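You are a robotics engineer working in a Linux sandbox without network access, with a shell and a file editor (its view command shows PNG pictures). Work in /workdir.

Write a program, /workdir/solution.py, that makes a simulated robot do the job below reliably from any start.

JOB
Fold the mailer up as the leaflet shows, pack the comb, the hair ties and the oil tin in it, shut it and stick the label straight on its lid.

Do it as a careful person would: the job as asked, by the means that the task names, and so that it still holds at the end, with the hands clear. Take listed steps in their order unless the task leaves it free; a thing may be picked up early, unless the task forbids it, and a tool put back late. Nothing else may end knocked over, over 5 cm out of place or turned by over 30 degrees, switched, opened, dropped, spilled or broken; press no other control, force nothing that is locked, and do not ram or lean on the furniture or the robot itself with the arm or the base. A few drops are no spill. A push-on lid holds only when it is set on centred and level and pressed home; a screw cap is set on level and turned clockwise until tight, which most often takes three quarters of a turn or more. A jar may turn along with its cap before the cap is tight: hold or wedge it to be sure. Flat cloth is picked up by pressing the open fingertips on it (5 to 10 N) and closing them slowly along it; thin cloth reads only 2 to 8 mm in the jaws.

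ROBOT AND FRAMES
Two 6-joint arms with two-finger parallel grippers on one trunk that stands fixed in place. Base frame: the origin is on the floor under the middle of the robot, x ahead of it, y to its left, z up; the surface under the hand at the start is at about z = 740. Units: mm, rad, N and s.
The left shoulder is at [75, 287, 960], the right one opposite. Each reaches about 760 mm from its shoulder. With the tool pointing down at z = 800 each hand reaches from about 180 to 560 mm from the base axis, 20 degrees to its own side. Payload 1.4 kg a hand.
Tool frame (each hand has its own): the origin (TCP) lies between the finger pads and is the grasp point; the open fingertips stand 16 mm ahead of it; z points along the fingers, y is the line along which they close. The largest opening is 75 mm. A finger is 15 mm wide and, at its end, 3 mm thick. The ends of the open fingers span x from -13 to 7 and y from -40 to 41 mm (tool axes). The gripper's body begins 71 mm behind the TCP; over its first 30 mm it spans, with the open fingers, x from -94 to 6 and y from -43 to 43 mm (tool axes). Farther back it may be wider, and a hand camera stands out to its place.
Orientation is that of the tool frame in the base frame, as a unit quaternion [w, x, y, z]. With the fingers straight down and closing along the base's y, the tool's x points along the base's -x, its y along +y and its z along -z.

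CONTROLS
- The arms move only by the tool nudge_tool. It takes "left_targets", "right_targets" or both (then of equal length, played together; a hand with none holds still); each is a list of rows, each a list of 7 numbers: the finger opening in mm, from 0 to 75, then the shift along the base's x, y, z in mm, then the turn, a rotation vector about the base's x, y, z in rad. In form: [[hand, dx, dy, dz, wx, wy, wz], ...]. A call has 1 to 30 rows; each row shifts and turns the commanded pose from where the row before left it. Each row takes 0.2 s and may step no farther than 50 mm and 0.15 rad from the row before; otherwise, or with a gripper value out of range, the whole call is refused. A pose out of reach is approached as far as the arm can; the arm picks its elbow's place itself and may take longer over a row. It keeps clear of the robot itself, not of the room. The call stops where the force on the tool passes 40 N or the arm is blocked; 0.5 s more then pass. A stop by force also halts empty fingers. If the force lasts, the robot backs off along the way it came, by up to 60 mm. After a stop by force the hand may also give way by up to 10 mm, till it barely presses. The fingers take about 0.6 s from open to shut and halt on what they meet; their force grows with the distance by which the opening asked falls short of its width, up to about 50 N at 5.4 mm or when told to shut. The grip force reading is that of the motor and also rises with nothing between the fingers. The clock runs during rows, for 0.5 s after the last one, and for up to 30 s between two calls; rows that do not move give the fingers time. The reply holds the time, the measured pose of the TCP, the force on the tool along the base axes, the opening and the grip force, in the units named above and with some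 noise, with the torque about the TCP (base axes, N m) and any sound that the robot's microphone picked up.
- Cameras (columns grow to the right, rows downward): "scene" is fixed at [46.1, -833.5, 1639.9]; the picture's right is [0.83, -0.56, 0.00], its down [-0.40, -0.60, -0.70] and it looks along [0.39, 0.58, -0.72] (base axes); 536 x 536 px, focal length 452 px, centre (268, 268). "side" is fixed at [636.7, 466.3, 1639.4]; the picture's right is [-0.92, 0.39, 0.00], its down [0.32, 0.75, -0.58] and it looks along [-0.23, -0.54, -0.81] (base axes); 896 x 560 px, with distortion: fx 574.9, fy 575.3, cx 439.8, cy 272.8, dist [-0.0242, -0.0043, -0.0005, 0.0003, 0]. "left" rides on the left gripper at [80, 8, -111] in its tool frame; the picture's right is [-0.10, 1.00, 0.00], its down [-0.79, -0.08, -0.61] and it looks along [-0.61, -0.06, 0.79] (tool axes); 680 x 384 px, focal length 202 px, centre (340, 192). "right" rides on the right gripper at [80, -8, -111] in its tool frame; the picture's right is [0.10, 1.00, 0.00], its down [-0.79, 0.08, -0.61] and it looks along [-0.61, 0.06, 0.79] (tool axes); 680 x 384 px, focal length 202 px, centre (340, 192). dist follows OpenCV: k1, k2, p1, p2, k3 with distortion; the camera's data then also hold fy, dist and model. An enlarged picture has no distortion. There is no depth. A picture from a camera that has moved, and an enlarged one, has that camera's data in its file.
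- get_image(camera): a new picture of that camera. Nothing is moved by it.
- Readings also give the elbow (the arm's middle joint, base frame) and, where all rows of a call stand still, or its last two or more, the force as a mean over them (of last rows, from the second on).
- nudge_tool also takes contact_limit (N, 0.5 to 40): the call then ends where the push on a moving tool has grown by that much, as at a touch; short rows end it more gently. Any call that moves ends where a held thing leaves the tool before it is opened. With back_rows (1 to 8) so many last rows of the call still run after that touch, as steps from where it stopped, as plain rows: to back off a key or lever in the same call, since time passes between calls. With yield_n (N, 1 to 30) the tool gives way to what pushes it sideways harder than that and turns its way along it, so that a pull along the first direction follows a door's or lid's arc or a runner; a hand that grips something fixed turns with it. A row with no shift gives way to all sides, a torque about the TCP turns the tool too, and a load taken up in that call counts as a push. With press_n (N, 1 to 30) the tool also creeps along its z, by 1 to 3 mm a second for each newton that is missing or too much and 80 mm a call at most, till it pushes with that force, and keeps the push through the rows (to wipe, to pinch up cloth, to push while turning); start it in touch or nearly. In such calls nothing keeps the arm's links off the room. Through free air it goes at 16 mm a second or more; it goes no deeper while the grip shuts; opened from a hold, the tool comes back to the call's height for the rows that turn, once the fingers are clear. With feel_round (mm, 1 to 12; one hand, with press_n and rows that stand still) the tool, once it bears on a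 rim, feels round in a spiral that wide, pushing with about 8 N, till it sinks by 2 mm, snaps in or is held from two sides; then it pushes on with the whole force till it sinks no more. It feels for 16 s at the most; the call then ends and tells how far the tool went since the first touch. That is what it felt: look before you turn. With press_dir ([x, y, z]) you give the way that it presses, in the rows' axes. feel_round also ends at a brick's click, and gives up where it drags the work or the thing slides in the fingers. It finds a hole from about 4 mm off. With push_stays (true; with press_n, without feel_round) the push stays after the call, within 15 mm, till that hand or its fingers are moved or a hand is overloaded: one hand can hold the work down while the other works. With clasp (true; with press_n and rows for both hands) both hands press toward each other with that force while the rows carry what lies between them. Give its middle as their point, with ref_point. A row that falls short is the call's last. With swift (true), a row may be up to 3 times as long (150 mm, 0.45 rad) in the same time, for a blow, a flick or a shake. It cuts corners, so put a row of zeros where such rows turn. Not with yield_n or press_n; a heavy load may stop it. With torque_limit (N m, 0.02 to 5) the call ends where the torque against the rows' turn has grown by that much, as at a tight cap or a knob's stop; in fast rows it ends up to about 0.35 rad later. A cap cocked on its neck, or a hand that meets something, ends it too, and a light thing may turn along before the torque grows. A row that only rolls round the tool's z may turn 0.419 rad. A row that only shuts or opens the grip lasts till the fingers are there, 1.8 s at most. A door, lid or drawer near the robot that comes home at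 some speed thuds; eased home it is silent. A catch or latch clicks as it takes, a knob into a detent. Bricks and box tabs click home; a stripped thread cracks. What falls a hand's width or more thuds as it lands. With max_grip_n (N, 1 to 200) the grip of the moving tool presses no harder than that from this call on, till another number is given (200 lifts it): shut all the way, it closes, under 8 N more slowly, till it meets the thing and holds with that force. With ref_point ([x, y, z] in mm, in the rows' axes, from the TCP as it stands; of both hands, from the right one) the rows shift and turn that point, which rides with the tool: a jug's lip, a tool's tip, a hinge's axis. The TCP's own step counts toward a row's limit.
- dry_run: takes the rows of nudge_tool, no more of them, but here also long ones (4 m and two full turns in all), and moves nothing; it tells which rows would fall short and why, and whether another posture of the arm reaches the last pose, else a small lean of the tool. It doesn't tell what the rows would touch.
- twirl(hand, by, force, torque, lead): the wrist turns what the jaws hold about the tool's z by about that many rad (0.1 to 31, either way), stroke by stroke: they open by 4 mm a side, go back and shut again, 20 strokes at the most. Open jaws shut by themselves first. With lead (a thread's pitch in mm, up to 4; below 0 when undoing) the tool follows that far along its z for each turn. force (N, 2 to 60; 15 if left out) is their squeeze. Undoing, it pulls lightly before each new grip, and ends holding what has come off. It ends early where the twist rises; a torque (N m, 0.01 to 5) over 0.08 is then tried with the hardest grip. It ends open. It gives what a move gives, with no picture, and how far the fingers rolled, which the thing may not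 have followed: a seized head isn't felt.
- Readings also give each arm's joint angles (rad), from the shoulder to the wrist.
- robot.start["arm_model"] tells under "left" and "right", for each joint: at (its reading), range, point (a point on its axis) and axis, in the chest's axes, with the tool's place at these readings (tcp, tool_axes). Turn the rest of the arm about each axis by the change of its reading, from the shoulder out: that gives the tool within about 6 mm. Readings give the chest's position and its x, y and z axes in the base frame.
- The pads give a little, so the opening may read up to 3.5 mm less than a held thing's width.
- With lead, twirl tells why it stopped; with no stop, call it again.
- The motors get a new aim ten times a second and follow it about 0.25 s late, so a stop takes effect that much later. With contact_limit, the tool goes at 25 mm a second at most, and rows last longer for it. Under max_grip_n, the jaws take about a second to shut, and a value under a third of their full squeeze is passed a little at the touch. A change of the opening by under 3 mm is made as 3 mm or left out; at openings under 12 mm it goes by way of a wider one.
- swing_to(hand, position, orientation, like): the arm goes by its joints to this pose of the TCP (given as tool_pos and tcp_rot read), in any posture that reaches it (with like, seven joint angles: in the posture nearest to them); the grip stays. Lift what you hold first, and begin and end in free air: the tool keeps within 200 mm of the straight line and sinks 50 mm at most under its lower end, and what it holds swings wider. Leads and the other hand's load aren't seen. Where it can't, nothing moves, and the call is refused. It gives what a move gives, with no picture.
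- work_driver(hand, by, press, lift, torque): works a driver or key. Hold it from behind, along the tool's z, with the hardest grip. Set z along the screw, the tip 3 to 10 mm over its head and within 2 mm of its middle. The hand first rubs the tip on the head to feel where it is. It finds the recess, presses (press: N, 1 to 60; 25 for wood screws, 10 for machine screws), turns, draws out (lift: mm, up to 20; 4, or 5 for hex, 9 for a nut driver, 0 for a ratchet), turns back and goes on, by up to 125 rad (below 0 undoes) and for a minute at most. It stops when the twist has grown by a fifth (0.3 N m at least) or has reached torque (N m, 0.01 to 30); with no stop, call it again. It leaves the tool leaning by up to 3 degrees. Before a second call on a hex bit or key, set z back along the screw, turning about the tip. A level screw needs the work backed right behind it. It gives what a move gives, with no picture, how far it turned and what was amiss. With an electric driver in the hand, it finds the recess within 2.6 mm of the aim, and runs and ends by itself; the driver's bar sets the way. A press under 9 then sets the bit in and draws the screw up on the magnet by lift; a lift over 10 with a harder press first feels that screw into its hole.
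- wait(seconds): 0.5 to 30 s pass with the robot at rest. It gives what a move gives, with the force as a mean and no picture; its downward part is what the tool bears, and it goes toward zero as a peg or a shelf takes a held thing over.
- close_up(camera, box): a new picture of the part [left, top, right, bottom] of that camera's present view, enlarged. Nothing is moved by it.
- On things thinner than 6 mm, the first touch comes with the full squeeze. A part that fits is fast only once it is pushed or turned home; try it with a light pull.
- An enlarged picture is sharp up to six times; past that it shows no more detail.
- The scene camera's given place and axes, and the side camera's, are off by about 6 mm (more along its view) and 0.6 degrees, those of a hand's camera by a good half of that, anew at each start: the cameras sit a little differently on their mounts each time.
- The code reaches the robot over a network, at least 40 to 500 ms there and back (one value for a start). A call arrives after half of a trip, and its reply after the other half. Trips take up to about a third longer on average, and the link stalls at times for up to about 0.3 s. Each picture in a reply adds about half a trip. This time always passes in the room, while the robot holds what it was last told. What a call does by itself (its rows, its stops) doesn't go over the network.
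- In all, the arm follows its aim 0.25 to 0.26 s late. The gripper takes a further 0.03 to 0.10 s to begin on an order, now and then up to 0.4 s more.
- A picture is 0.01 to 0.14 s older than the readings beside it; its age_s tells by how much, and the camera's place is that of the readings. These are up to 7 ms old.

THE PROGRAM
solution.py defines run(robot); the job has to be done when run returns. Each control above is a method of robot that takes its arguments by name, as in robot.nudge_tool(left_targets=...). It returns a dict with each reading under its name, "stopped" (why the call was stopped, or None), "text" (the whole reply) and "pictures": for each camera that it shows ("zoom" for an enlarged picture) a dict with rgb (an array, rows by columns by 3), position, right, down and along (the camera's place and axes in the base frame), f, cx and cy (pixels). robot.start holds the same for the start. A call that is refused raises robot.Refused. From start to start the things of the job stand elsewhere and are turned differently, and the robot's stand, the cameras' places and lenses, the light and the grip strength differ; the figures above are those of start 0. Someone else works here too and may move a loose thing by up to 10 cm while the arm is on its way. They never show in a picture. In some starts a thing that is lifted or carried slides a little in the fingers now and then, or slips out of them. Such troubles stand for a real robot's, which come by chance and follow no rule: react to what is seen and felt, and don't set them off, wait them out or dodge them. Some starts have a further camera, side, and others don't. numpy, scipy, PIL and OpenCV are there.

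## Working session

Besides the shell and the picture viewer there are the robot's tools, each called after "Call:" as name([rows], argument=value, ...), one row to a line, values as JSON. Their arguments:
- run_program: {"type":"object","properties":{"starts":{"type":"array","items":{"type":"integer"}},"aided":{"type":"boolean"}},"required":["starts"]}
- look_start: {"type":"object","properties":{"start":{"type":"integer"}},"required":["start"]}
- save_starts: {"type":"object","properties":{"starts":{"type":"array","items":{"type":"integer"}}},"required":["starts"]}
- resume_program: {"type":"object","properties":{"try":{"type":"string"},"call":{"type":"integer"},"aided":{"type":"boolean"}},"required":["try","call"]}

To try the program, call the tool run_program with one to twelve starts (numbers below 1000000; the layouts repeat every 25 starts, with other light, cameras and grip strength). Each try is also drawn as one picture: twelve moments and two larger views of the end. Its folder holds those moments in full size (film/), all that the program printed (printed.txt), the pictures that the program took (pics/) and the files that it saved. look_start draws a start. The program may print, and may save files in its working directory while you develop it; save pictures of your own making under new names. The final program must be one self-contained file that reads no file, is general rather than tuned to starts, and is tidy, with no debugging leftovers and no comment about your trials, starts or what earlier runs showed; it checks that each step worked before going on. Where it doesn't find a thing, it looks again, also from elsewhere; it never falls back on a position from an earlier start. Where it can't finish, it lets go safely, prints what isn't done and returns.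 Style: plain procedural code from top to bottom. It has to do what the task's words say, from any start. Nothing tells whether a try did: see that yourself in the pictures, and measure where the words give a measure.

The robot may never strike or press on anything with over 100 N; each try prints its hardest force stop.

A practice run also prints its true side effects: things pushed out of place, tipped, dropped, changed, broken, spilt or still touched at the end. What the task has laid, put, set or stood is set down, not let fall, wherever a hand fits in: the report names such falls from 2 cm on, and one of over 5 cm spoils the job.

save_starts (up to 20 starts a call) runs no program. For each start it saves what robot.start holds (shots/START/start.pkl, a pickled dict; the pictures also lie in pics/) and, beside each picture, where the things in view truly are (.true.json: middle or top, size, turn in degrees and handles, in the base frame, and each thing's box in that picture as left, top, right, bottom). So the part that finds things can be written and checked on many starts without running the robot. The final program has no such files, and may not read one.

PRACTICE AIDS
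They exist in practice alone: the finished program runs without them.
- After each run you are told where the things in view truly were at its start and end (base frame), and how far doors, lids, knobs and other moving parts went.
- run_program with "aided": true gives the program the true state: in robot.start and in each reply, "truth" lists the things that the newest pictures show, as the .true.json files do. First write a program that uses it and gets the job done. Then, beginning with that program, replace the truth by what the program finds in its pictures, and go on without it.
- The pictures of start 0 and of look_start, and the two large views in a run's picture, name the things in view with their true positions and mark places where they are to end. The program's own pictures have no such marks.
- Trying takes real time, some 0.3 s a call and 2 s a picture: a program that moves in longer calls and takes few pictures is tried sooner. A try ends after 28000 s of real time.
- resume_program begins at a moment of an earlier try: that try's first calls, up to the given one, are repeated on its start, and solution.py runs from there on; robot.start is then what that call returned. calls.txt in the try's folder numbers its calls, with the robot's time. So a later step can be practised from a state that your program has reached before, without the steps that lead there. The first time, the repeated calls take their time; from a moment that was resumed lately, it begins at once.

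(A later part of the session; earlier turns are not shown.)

View /workdir/view/a.png

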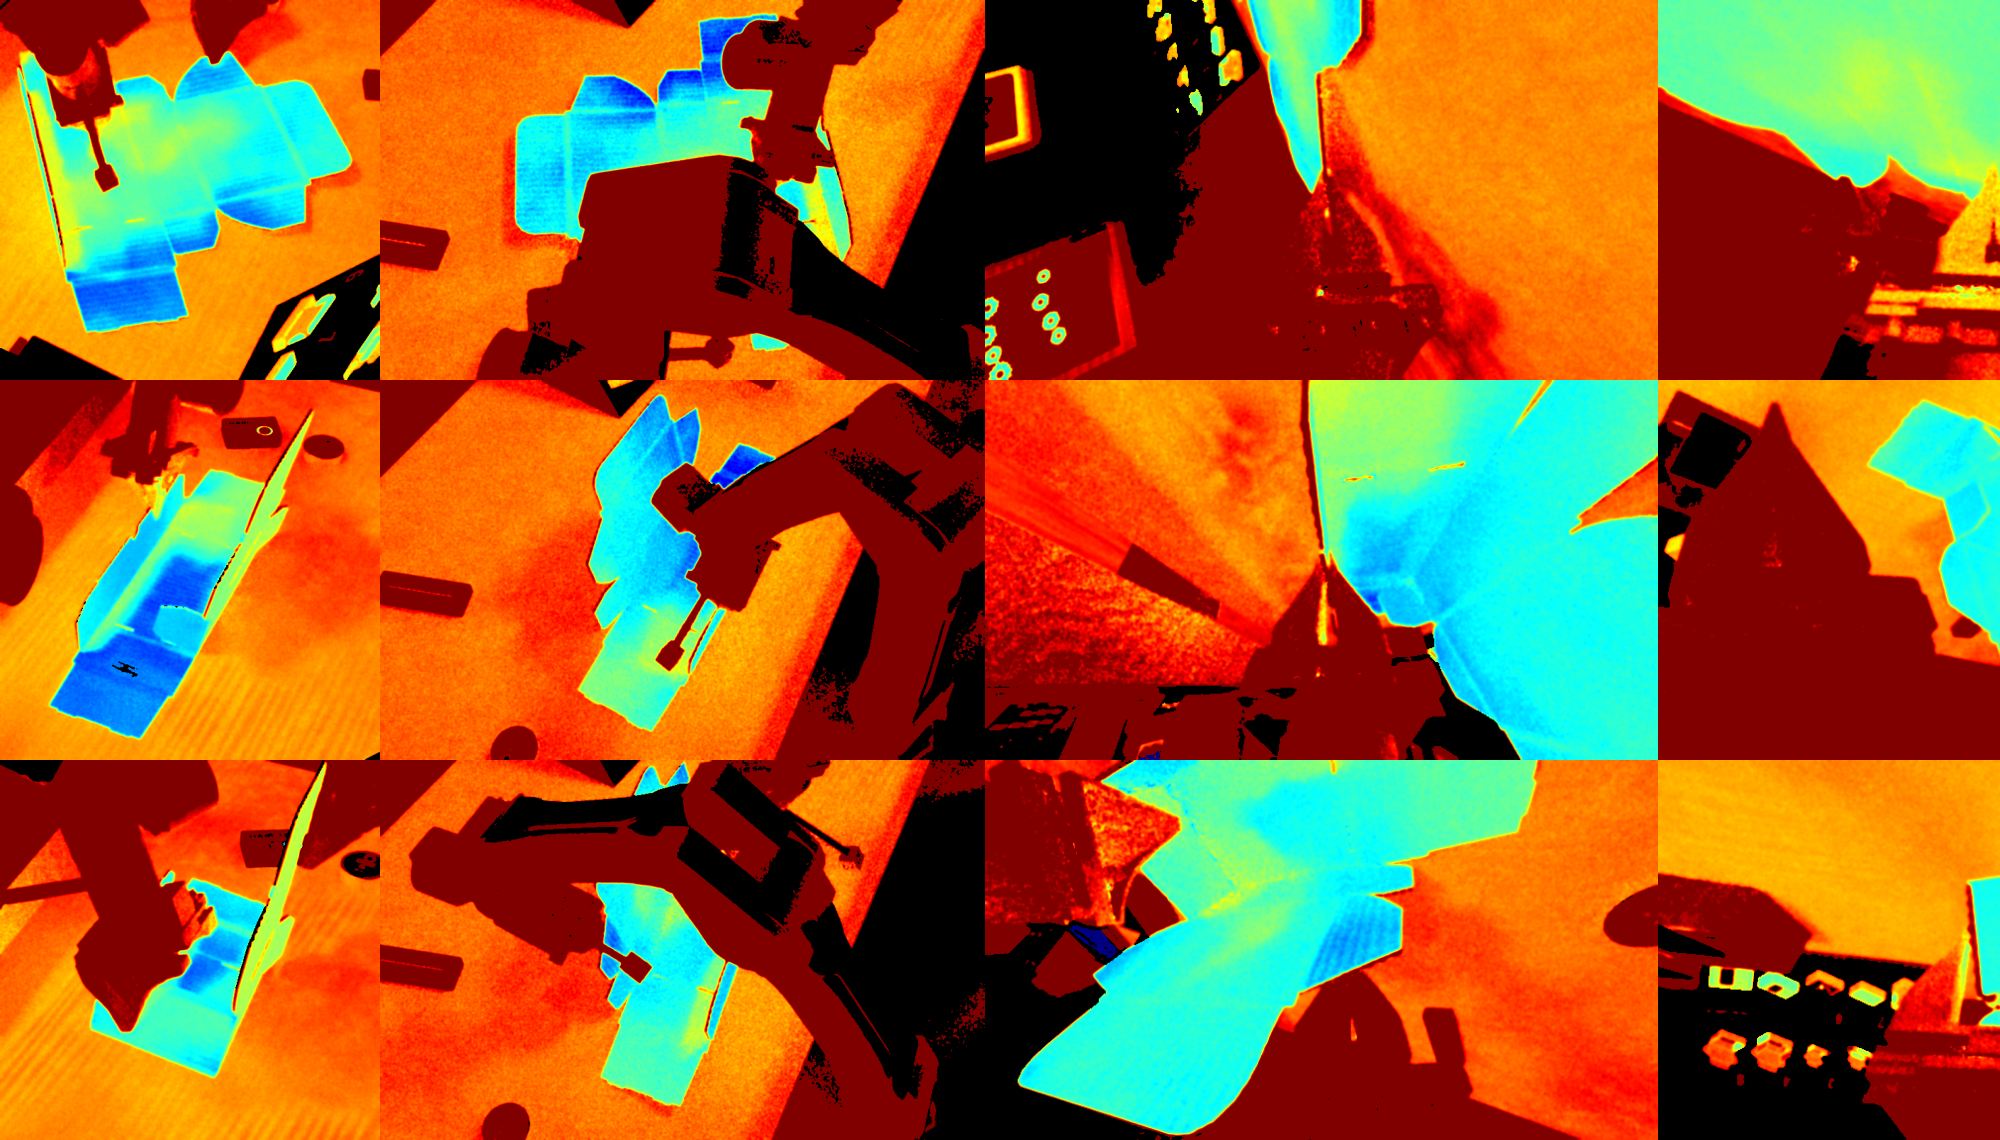

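```bash
cd /workdir && wc -l dev/*.py tools/*
```

```text
     1 dev/blob.py
    20 dev/box.py
     2 dev/cal22.py
    54 dev/dbg.py
    23 dev/e1.py
    11 dev/e10.py
    11 dev/e11.py
     4 dev/e12.py
    14 dev/e13.py
    37 dev/e14.py
    24 dev/e2.py
    20 dev/e3.py
    27 dev/e4.py
    30 dev/e5.py
    16 dev/e6.py
    22 dev/e7.py
    28 dev/e8.py
    26 dev/e9.py
    46 dev/kin.py
   198 dev/mot.py
   107 dev/mot_old.py
   191 dev/s1.py
    51 dev/s2.py
    39 dev/vis0.py
     4 tools/blob.py
    20 tools/col.py
     7 tools/common.py
    70 tools/geo.py
    14 tools/kp.py
    22 tools/lay.py
     1 tools/mk.sh
    30 tools/mock.py
    13 tools/mont.py
     8 tools/off.py
     1 tools/out.sh
    42 tools/plan.py
    16 tools/reach.py
    12 tools/t1.py
    13 tools/t10.py
     8 tools/t11.py
     6 tools/t12.py
    32 tools/t13.py
     8 tools/t14.py
    21 tools/t15.py
    23 tools/t16.py
    30 tools/t17.py
    20 tools/t18.py
     6 tools/t19.py
     6 tools/t2.py
     9 tools/t20.py
    24 tools/t21.py
    17 tools/t22.py
    17 tools/t3.py
    23 tools/t4.py
    19 tools/t5.py
    11 tools/t6.py
     8 tools/t7.py
    11 tools/t8.py
    17 tools/t9.py
    15 tools/top.py
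    16 tools/top2.py
    14 tools/v1.py
    21 tools/v2.py
  1657 total
```

```bash
cd /workdir && cat dev/kin.py dev/vis0.py dev/box.py dev/mot.py
```

```text
import numpy as np, cv2, pickle, time, re
from scipy.spatial.transform import Rotation as Rot
A=lambda *v: np.array(v[0] if len(v)==1 else v,float)
def rot(v): return cv2.Rodrigues(np.asarray(v,float).reshape(3,1))[0]
def rvec(R): return Rot.from_matrix(R).as_rotvec()
def qmat(q): return Rot.from_quat([q[1],q[2],q[3],q[0]]).as_matrix()
def unit(v): v=np.asarray(v,float); return v/np.linalg.norm(v)
def T(R=None,p=(0,0,0)):
    M=np.eye(4)
    if R is not None: M[:3,:3]=R
    M[:3,3]=p; return M
def Rz(deg): return rot([0,0,np.radians(deg)])
def Ry(deg): return rot([0,np.radians(deg),0])
def Rx(deg): return rot([np.radians(deg),0,0])
DOWN=np.diag([-1.,1,-1])
J=[0,1,3,4,5,6]
def make_arm(start,h):
    m=start['arm_model'][h]; C=A(start['chest position'])
    U,_,V=np.linalg.svd(A(m['tool_axes']).T)
    arm=dict(at=A(m['at'])[J],lo=A(m['range'])[J,0],hi=A(m['range'])[J,1],pt=A(m['point'])[J]+C,ax=A([unit(m['axis'][j]) for j in J]),tool=T(U@V,A(m['tcp'])+C))
    return dict(arm,twist=twists(arm))
def fk(arm,q,full=False):
    """The tool's pose at these joint angles (or at a stack of them); with full, also the joints' places and axes."""
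    M=np.eye(4); P=[];X=[]
    for i,(p,x) in enumerate(zip(arm['pt'],arm['ax'])):
        P.append(M[...,:3,:3]@p+M[...,:3,3]); X.append(M[...,:3,:3]@x)
        W=arm['twist'][i]; t=(q[...,i]-arm['at'][i])[...,None,None]
        M=M@(np.eye(4)+np.sin(t)*W+(1-np.cos(t))*(W@W))
    M=M@arm['tool']
    return (M,A(np.broadcast_arrays(*P)),A(np.broadcast_arrays(*X))) if full else M
def twists(arm):
    W=np.zeros((6,4,4))
    for i,(p,x) in enumerate(zip(arm['pt'],arm['ax'])): W[i,:3,:3]=np.cross(np.eye(3),x); W[i,:3,3]=np.cross(p,x)
    return W
def jac(arm,q):
    M,P,X=fk(arm,q,True)
    return M,np.vstack([np.cross(X,M[:3,3]-P).T,X.T])
def ik(arm,G,q,offset=0,margin=0.03,n=40):
    q=A(q).copy(); W=A(1,1,1,200,200,200)
    for _ in range(n):
        M,Jm=jac(arm,q); e=np.r_[G[:3,3]-M[:3,3],rvec(G[:3,:3]@M[:3,:3].T)]*W
        if np.linalg.norm(e)<0.2: break
        Jw=Jm*W[:,None]; d=np.linalg.solve(Jw.T@Jw+25*np.eye(6),Jw.T@e)
        q=np.clip(q+d*min(1,0.4/np.abs(d).max()),arm['lo']+offset+margin,arm['hi']+offset-margin)
    return q,np.linalg.norm(e)
def pose(r,h): return T(qmat(r[h+'_tcp_rot']),r[h+'_tool_pos'])
HALF=[(0,297),(63,297),(76,292),(82,283),(83.2,275),(83.2,239),(88,239),(88,231),(144,212),(144,174),(134,157),(119,139),(105,130),(88,126),(88,124),(96,124),(96,122),(127,120),(150.5,106),(150.5,67),(146,62),(146,60.5),(165,60.5),(165,58),(234.5,53),(234.5,-53),(165,-58),(165,-60.5),(146,-60.5),(146,-62),(150.5,-67),(150.5,-106),(127,-120),(96,-122),(96,-124),(10,-124),(7,-117),(0,-114)]
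OUT=A(HALF+[(-x,y) for x,y in HALF[-2:0:-1]])
def cam_T(p): return T(A([p['right'],p['down'],p['along']]).T,p['position'])
def proj(p,C,P):
    d=(P-C[:3,3])@C[:3,:3]; z=np.maximum(d[...,2],1e-3)
    return np.stack([p['cx']+p['f']*d[...,0]/z,p['cy']+p['f']*d[...,1]/z],-1),d[...,2]
def samp(img,uv):
    return cv2.remap(img,(uv[...,0]-0.5).astype('f4'),(uv[...,1]-0.5).astype('f4'),cv2.INTER_LINEAR,borderMode=cv2.BORDER_REPLICATE)
def outline_pts(step=4):
    P=[];N=[]
    for a,b in zip(OUT,np.roll(OUT,-1,0)):
        L=np.linalg.norm(b-a)
        if L<9: continue
        t=(b-a)/L
        for s in np.arange(2.5,L-2,step): P.append(a+t*s); N.append([-t[1],t[0]])
    return np.c_[P,np.full(len(P),3.)],np.c_[N,np.zeros(len(N))]
def fit_cam(p,C,ranges=(25,12,6,3,3)):
    """camera pose in the mailer frame"""
    rgb=p['rgb'].astype('f4'); H,W=rgb.shape[:2]
    P,N=outline_pts()
    for rg in ranges:
        uv,z=proj(p,C,P); uv2,_=proj(p,C,P+N*0.5)
        tv,_=proj(p,C,P+np.cross([0,0,1],N)*0.5); t=tv-uv; t/=np.linalg.norm(t,axis=1)[:,None]+1e-9
        n=np.c_[t[:,1],-t[:,0]]; n*=np.sign(((uv2-uv)*n).sum(1))[:,None]
        s=np.arange(-rg-3,rg+3.1,0.5)
        prof=samp(rgb,uv[:,None]+n[:,None]*s[None,:,None])
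        B=prof[...,2]; g=B[:,:-4]-B[:,4:]; sc=s[2:-2]
        ins=np.roll(prof,3,1)[:,2:-2]; outs=np.roll(prof,-5,1)[:,2:-2]
        good=(ins[...,0]>ins[...,1]*1.08)&(ins[...,2]>0.55*ins[...,0])&(outs[...,2]<0.6*outs[...,0])
        g=np.where(good,g,0); k=g.argmax(1); i=np.arange(len(k))
        ok=(z>20)&(uv[:,0]>3)&(uv[:,0]<W-3)&(uv[:,1]>3)&(uv[:,1]<H-3)&(g[i,k]>15)&(k>2)&(k<len(sc)-3)
        G=B[:,:-4]-B[:,4:]; kk=np.clip(k,2,len(sc)-3); w=np.maximum(np.stack([G[i,kk+j] for j in(-2,-1,0,1,2)],1)-0.5*G[i,kk][:,None],0)
        off=sc[kk]+(w*A(-1,-.5,0,.5,1)).sum(1)/(w.sum(1)+1e-6)
        tgt=uv+n*off[:,None]
        from scipy.optimize import least_squares
        def res(x):
            return ((proj(p,C@T(rot(x[3:]/200),x[:3]),P[ok])[0]-tgt[ok])*n[ok]).sum(1)
        r=least_squares(res,np.zeros(6),loss='cauchy',f_scale=max(0.5,rg/6)); C=C@T(rot(r.x[3:]/200),r.x[:3])
    return C,ok.sum(),np.median(np.abs(r.fun)),P[ok],r.fun
EAR=A([(95,62),(146,62),(150.5,67),(150.5,106),(127,120),(95,122)])
def quad(x0,x1,y0,y1): return A([(x0,y0),(x1,y0),(x1,y1),(x0,y1)])
PANELS={'base':(None,(0,0),(1,0),quad(-98.3,98.3,-59,59)),
 'front':('base',(0,-59),(0,-1),quad(-95,95,-124,-59)),
 'back':('base',(0,59),(0,1),quad(-95,95,59,124)),
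 'lid':('back',(0,124),(0,1),quad(-87.2,87.2,124,238.6)),
 'flap':('lid',(0,238.6),(0,1),A([(83.2,238.6),(83.2,275),(76,292),(63,297),(-63,297),(-76,292),(-83.2,275),(-83.2,238.6)]))}
for s in (1,-1):
    PANELS['front ear',s]=('front',(95*s,0),(s,0),EAR*(s,-1))
    PANELS['back ear',s]=('back',(95*s,0),(s,0),EAR*(s,1))
    PANELS['outer',s]=('base',(98.3*s,0),(s,0),quad(98.3*s,163.3*s,-60.5,60.5))
    PANELS['top',s]=(('outer',s),(163.3*s,0),(s,0),quad(163.3*s,170.2*s,-58,58))
    PANELS['inner',s]=(('top',s),(170.2*s,0),(s,0),A([(170.2,-58),(234.5,-53),(234.5,53),(170.2,58)])*(s,1))
    PANELS['wing',s]=('lid',(87.2*s,0),(s,0),A([(87.2,126),(105,130),(119,139),(134,157),(144,174),(144,212),(87.2,231)])*(s,1))
def panel_frame(name,bends):
    parent,at,out,_=PANELS[name]
    if parent is None: return np.eye(4)
    R=rot(A(out[1],-out[0],0)*np.radians(bends.get(name,0))); o=A(*at,1.5)
    return panel_frame(parent,bends)@T(R,o-R@o)
def on(name,bends,x,y,z=1.5): return (panel_frame(name,bends)@[x,y,z,1])[:3]
HANDS=('left','right')
SIDE={'left':-1,'right':1}
OTHER={'left':'right','right':'left'}
TABLE=740.
TIP=A(0,0,16)
BIAS=np.radians([0.1,-0.1,-0.25,0.05,0.08,0.08])
PLAY=np.radians([0.14,0.07,0.05,0.05,0.12,0.05])
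STIFF=A(80,80,80,10,10,10)*1000
ARM={}; S={}
def band(a,q):
    """Joint friction, as the angle by which each joint trails its command."""
    M,P,X=fk(a,q,True)
    mass=[(1,(P[1]+P[2])/2,1.5),(2,(P[2]+P[3])/2,1.0),(3,(P[3]+P[4])/2,0.45),(4,P[5],0.4),(5,(M@[-35,0,-100,1])[:3],0.7)]
    load=A([abs(sum(m*(X[j,1]*(p-P[j])[0]-X[j,0]*(p-P[j])[1]) for k,p,m in mass if k>=j)) for j in range(6)])*0.00981
    return np.radians(A(0.3,0.3,0.35,0.72,0.55,0.55)+A(0,0.11,0.11,0.22,0.1,0)*load)
def setup(robot):
    S.update(robot=robot,r=robot.start,sounds=[],bends={},blocks=[])
    for h in HANDS:
        a=ARM[h]=make_arm(robot.start,h); G=pose(robot.start,h)
        a.update(cmd=G,q=a['at'].copy(),qd=a['at'].copy(),lead=np.zeros(6),extra=np.zeros(6),w=75.,sent=75.,push=np.zeros(3),pivot=TIP,lost=False,cal=np.zeros(18))
        a['cam']=np.linalg.inv(G)@cam_T(robot.start['pictures'][h])
def true_fk(h,q,cal=None):
    a=ARM[h]; c=a['cal'] if cal is None else cal; R=rot(np.radians(c[9:12])); o=a['pt'][0]
    return T(R,o-R@o+c[6:9])@fk(a,q+np.radians(c[:6]))
def true_ik(h,G,q):
    a=ARM[h]; c=a['cal']; R=rot(np.radians(c[9:12])); o=a['pt'][0]; dq=np.radians(c[:6])
    q,e=ik(a,np.linalg.inv(T(R,o-R@o+c[6:9]))@G,q+dq,dq)
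    return q-dq,e
def mount(h,cal=None):
    c=ARM[h]['cal'] if cal is None else cal
    return ARM[h]['cam']@T(rot(np.radians(c[15:18])),c[12:15])
def here(h): return true_fk(h,ARM[h]['q'])
def aim(h): return true_fk(h,ARM[h]['qd'])
def pt(M,p): return np.asarray(p,float)@M[:3,:3].T+M[:3,3]
def mix(Ma,Mb,t,pivot=TIP):
    R=rot(rvec(Mb[:3,:3]@Ma[:3,:3].T)*t)@Ma[:3,:3]
    return T(R,pt(Ma,pivot)*(1-t)+pt(Mb,pivot)*t-R@pivot)
def gap(Ma,Mb): return np.linalg.norm(Ma[:3,3]-Mb[:3,3]),np.linalg.norm(rvec(Mb[:3,:3]@Ma[:3,:3].T))
def take(r):
    S['r']=r
    for h in HANDS: ARM[h]['q']=A(r[h+'_joint angles'])[J]
    note(r) #dbg
def state(h): a=ARM[h]; return a['qd'],a['w'],a['push'],a['pivot']
def rows_to(states):
    """Rows that take the hands to these states (joints, opening, push, its point), allowing for friction and load."""
    steps={}
    for h,(q,w,push,pivot) in states.items():
        a=ARM[h]; b=band(a,q)
        a['extra']*=np.exp(-np.abs(q-a['qd'])/0.03)
        a.update(lead=np.clip(a['lead']+8*(q-a['qd'])/b,-1,1),qd=q,push=push,pivot=pivot)
        if abs(w-a['sent'])>=3 or w==a['w']: a['sent']=w
        M,P,X=fk(a,q,True); give=np.cross(X,pt(M,pivot)-P)@push/STIFF
        G=fk(a,np.clip(q+a['lead']*b+BIAS+a['extra']+give,a['lo']+0.012,a['hi']-0.012))
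        steps[h]=np.r_[G[:3,3]-a['cmd'][:3,3],rvec(G[:3,:3]@a['cmd'][:3,:3].T)]; a.update(cmd=G,w=w)
    k=int(max(max(np.linalg.norm(s[:3])/49,np.linalg.norm(s[3:])/0.147) for s in steps.values()))+1
    return [{h:[float(ARM[h]['sent']),*map(float,s/k)] for h,s in steps.items()}]*k
def play(tracks,rest=2,**limits):
    """Plays the hands' tracks of states. After a jolt has stopped them, it takes them up again, twice at most."""
    count=max(map(len,tracks.values()))+rest; i=jolts=0; rows=[]
    while i<count or rows:
        while i<count and len(rows)<30:
            rows+=[(i,row) for row in rows_to({h:t[min(i,len(t)-1)] for h,t in tracks.items()})]; i+=1
        sent,rows=rows[:30],rows[30:]
        r=S['robot'].nudge_tool(**{h+'_targets':[row[h] for _,row in sent] for h in tracks},**limits); take(r)
        short=re.search(r'out of reach[^\n]*?row (\d+)',r['text'])
        if not r['stopped'] and not short: continue
        found=short or re.search(r'row (\d+)',r['stopped']); k=min(int(found[1]),len(sent)) if found else len(sent)
        idle={h:[state(h)] for h in HANDS if h not in tracks}
        for h in HANDS if r['stopped'] else tracks:
            a=ARM[h]; G=pose(r,h)
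            if not r['stopped']:
                G=a['cmd'].copy(); a['lost']=True
                for _,row in reversed(sent[k:]+rows): G=T(rot(row[h][4:]).T@G[:3,:3],G[:3,3]-row[h][1:4])
            a.update(cmd=G,qd=a['q'].copy(),lead=np.zeros(6),extra=np.zeros(6),push=np.zeros(3))
        jolts+=1
        if jolts>2 or 'contact_limit' in limits: return False
        i=sent[k-1][0]; rows=[]
        if r['stopped']: tracks={**tracks,**idle}
        else: i=min(i+1,count-1)
        for t in (0.25,0.5,0.75) if r['stopped'] else ():
            now={h:v[min(i,len(v)-1)] for h,v in tracks.items()}
            rows+=[(i,row) for row in rows_to({h:(ARM[h]['q']+(q-ARM[h]['q'])*t,w,push*t,pivot) for h,(q,w,push,pivot) in now.items()})]
    return True
def way(G,w=None,push=(0,0,0),pivot=TIP):
    """A waypoint: tool pose, opening, force to bear with, and the tool point that travels straight."""
    return dict(G=G,w=w,push=A(push),pivot=A(pivot))
def move(speed=30,rest=2,limits={},**paths):
    """Moves the hands through their waypoints, at so many mm a row."""
    paths={h:[way(aim(h),ARM[h]['w'],ARM[h]['push'])]+(p if isinstance(p,list) else [p]) for h,p in paths.items()}
    tracks={h:[] for h in paths}; count=max(map(len,paths.values()))
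    for p in paths.values(): p+=[p[-1]]*(count-len(p))
    for i in range(count-1):
        n=1
        for p in paths.values():
            a,b=p[i],p[i+1]; b=p[i+1]=dict(b,w=a['w'] if b['w'] is None else b['w'])
            far=np.linalg.norm(pt(a['G'],b['pivot'])-pt(b['G'],b['pivot']))
            n=max(n,int(np.ceil(max(far/speed,gap(a['G'],b['G'])[1]/min(0.12,speed*0.008),np.linalg.norm(a['push']-b['push'])/4))))
        for h,p in paths.items():
            a,b=p[i],p[i+1]
            for t in np.arange(1,n+1)/n:
                q,e=true_ik(h,mix(a['G'],b['G'],t,b['pivot']),tracks[h][-1][0] if tracks[h] else ARM[h]['qd'])
                tracks[h].append((q,a['w']+(b['w']-a['w'])*t,a['push']+(b['push']-a['push'])*t,b['pivot']))
            if e>2: say('IK short',h,e,b['G'][:3,3],np.degrees(q)) #dbg
            if e>12: dump(); raise SystemExit #dbg
    return play(tracks,rest,**limits)
def solve(h,G):
    """Joint angles for a pose, elbow up, and what is left of the miss."""
    best=None
    for seed in [ARM[h]['qd']]+[A(0.7,0.7,1.3,0.8,1.57,roll) for roll in (0.7,-1.5,1.9)]:
        q,e=true_ik(h,G,seed)
        if best is None or e<best[1]: best=q,e
        if e<1: break
    return best
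def resync(h):
    """After a row has fallen short, puts the commanded pose back where it is reckoned to be."""
    a=ARM[h]
    if not a['lost']: return
    G=fk(a,a['q']); x,y,z,w=Rot.from_matrix(G[:3,:3]).as_quat()
    try: take(S['robot'].swing_to(hand=h,position=G[:3,3].tolist(),orientation=[w,x,y,z],like=list(S['r'][h+'_joint angles'])))
    except S['robot'].Refused: return
    a.update(cmd=G,qd=a['q'].copy(),lead=np.zeros(6),extra=np.zeros(6),lost=False)
def spheres(h,Q,w):
    """Balls (middle, radius) that cover hand and arm, for each row of joint angles."""
    M,P,X=fk(ARM[h],Q+np.radians(ARM[h]['cal'][:6]),True)
    parts=[(x,s*y,z,r) for s in (1,-1) for x,y,z,r in ((0,w/2,13,5),(-6,w/2+2,-2,11),(-16,w/2+4,-24,21),(-20,20,-66,28),(-68,20,-66,28))]
    parts=A(parts+[(-44,0,z,32) for z in (-105,-135,-165)]+[(20,0,-115,8),(50,0,-115,8),(82,-8*SIDE[h],-116,22)])
    C=np.einsum('nij,kj->kni',M[:,:3,:3],parts[:,:3])+M[:,:3,3]
    motor=X[4]*np.sign(((P[4]-C[12])*X[4]).sum(-1,keepdims=True))
    links=[C[12]+motor*45,C[12]+motor*62]+[P[2]+(P[3]-P[2])*k for k in np.linspace(0,1,7)]
    return np.concatenate([C,A(links)]).transpose(1,0,2),np.r_[parts[:,3],[34]*len(links)]
def room(h,Q,w):
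    """How far the arm stays from the mailer, the table, the robot and the feeder, for each row of joint angles."""
    C,r=spheres(h,Q,w); o=OTHER[h]; D,s=spheres(o,ARM[o]['q'][None],ARM[o]['w'])
    d=np.minimum(C[...,2]-TABLE-15,np.hypot(np.maximum(C[...,0]-157,0),np.maximum(C[...,2]-845,0))-18)
    d=np.minimum(d,(np.linalg.norm(C[:,:,None]-D[0],axis=-1)-s).min(-1)-10)
    blocks=[(S['B']@panel_frame(n,S['bends']),(*p[3].min(0),0),(*p[3].max(0),3)) for n,p in PANELS.items()]
    for M,lo,hi in blocks+S['blocks']:
        L=(C-M[:3,3])@M[:3,:3]; d=np.minimum(d,np.linalg.norm(L-np.clip(L,lo,hi),axis=-1))
    return (d-r).min(1)
def joint_line(points):
    steps=[int(np.ceil((np.abs(b-a)/A(.08,.08,.1,.13,.13,.14)).max()))+1 for a,b in zip(points,points[1:])]
    return np.vstack([np.linspace(a,b,n+1)[1:] for a,b,n in zip(points,points[1:],steps)])
def route(h,q1,w):
    """Joint angles that lead to q1 round all that stands in the way."""
    a=ARM[h]; q0=a['qd']; ends=room(h,A([q0,q1]),w); luck=np.random.default_rng(0)
    def cost(via):
        Q=joint_line([q0,*via,q1]); gone=np.cumsum(np.abs(np.diff(np.vstack([q0,Q]),axis=0))@A(1,1,1,.6,.6,.3))
        wanted=np.minimum(np.minimum(ends[0]+45*gone,ends[1]+45*(gone[-1]-gone))-3,30)
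        return np.maximum(wanted-room(h,Q,w),0).max(),gone[-1]
    via=np.linspace(q0,q1,4)[1:3]; best=cost(via)
    for i in range(700 if best[0] else 0):
        trial=np.clip(via+luck.normal(size=(2,6))*luck.choice([.04,.12,.3])*(luck.random((2,6))<.5),a['lo']+.12,a['hi']-.12); c=cost(trial)
        if c[0]+3*c[1]<best[0]+3*best[1]: via,best=trial,c
        if i>300 and best[0]<1: break
    if i_dbg(best): say('route',h,A(best),ends) #dbg
    return joint_line([q0,*via,q1])
def i_dbg(b): return b[0]>3 #dbg
def swing(rest=1,**goals):
    """Takes each hand in turn to a waypoint in free air."""
    for h,goal in goals.items():
        resync(h); q,e=solve(h,goal['G']); a=ARM[h]; w=a['w'] if goal['w'] is None else goal['w']
        if e>2: say('IK short',h,e,goal['G'][:3,3],np.degrees(q)) #dbg
        if e>12: dump(); raise SystemExit #dbg
        if np.abs(q-a['q']).max()<0.03 and abs(w-a['w'])<3: continue
        play({h:[(q,w,np.zeros(3),TIP) for q in route(h,q,max(w,a['w']))]},rest)
        a['lost']|=bool(gap(here(h),aim(h))[0]>8)
        if a['lost']:
            say('RESYNC',gap(here(h),aim(h))[0]) #dbg
            resync(h); move(**{h:goal})
def grip(h,w,force=200,rest=4):
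    a=ARM[h]; play({h:[(a['qd'],w,a['push'],a['pivot'])]},rest,max_grip_n=force)
    return S['r'][h+'_width']
def trim(*hands,tol=1.2,tries=3):
    """Works off what friction has left between the hands and their aims."""
    for _ in range(tries):
        off=[h for h in hands if gap(here(h),aim(h))[0]>tol]
        if not off: return
        for h in off:
            a=ARM[h]; e=a['qd']-a['q']; big=np.abs(e)>np.radians([0.08,0.1,0.1,0.2,0.25,0.4])
            a['extra']=np.where(big,np.where(e*a['lead']>0,a['extra']+0.8*e,0),a['extra']); a['lead']=np.where(big,np.sign(e),a['lead'])
        play({h:[state(h)] for h in off},2)
def tool(z,x):
    z=unit(z); x=unit(A(x)-z*(z@A(x))); return A([x,np.cross(z,x),z]).T
def lean(azimuth,tilt):
    """The direction that points to this azimuth, so many degrees off straight down."""
    a,t=np.radians([azimuth,tilt]); return A(np.cos(a)*np.sin(t),np.sin(a)*np.sin(t),-np.cos(t))
def toward(azimuth): return lean(azimuth,90)
def hand(F,p,z,x,w=0,finger=None,push=(0,0,0)):
    """A waypoint in frame F, which may be mirrored: fingertips at p, pointing along z, camera toward x.
    With finger, the fingertip that lies toward that direction goes to p."""
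    R=tool(F[:3,:3]@A(z),F[:3,:3]@A(x)); pivot=TIP
    if finger is not None: pivot=A(0,np.sign(R[:,1]@F[:3,:3]@A(finger))*w/2,16)
    return way(T(R,pt(F,p)-R@pivot),w,F[:3,:3]@A(push),pivot)
def shifted(wp,by,**changes): return dict(wp,G=T(None,by)@wp['G'],**{'push':np.zeros(3),**changes})
def rise(by,speed=25,*hands):
    move(speed,0,**{h:way(T(None,(0,0,by))@aim(h)) for h in hands})
WORLD=T(None,(0,0,TABLE))
def mirror(B,s): return B@np.diag([s,1,1,1.])
```

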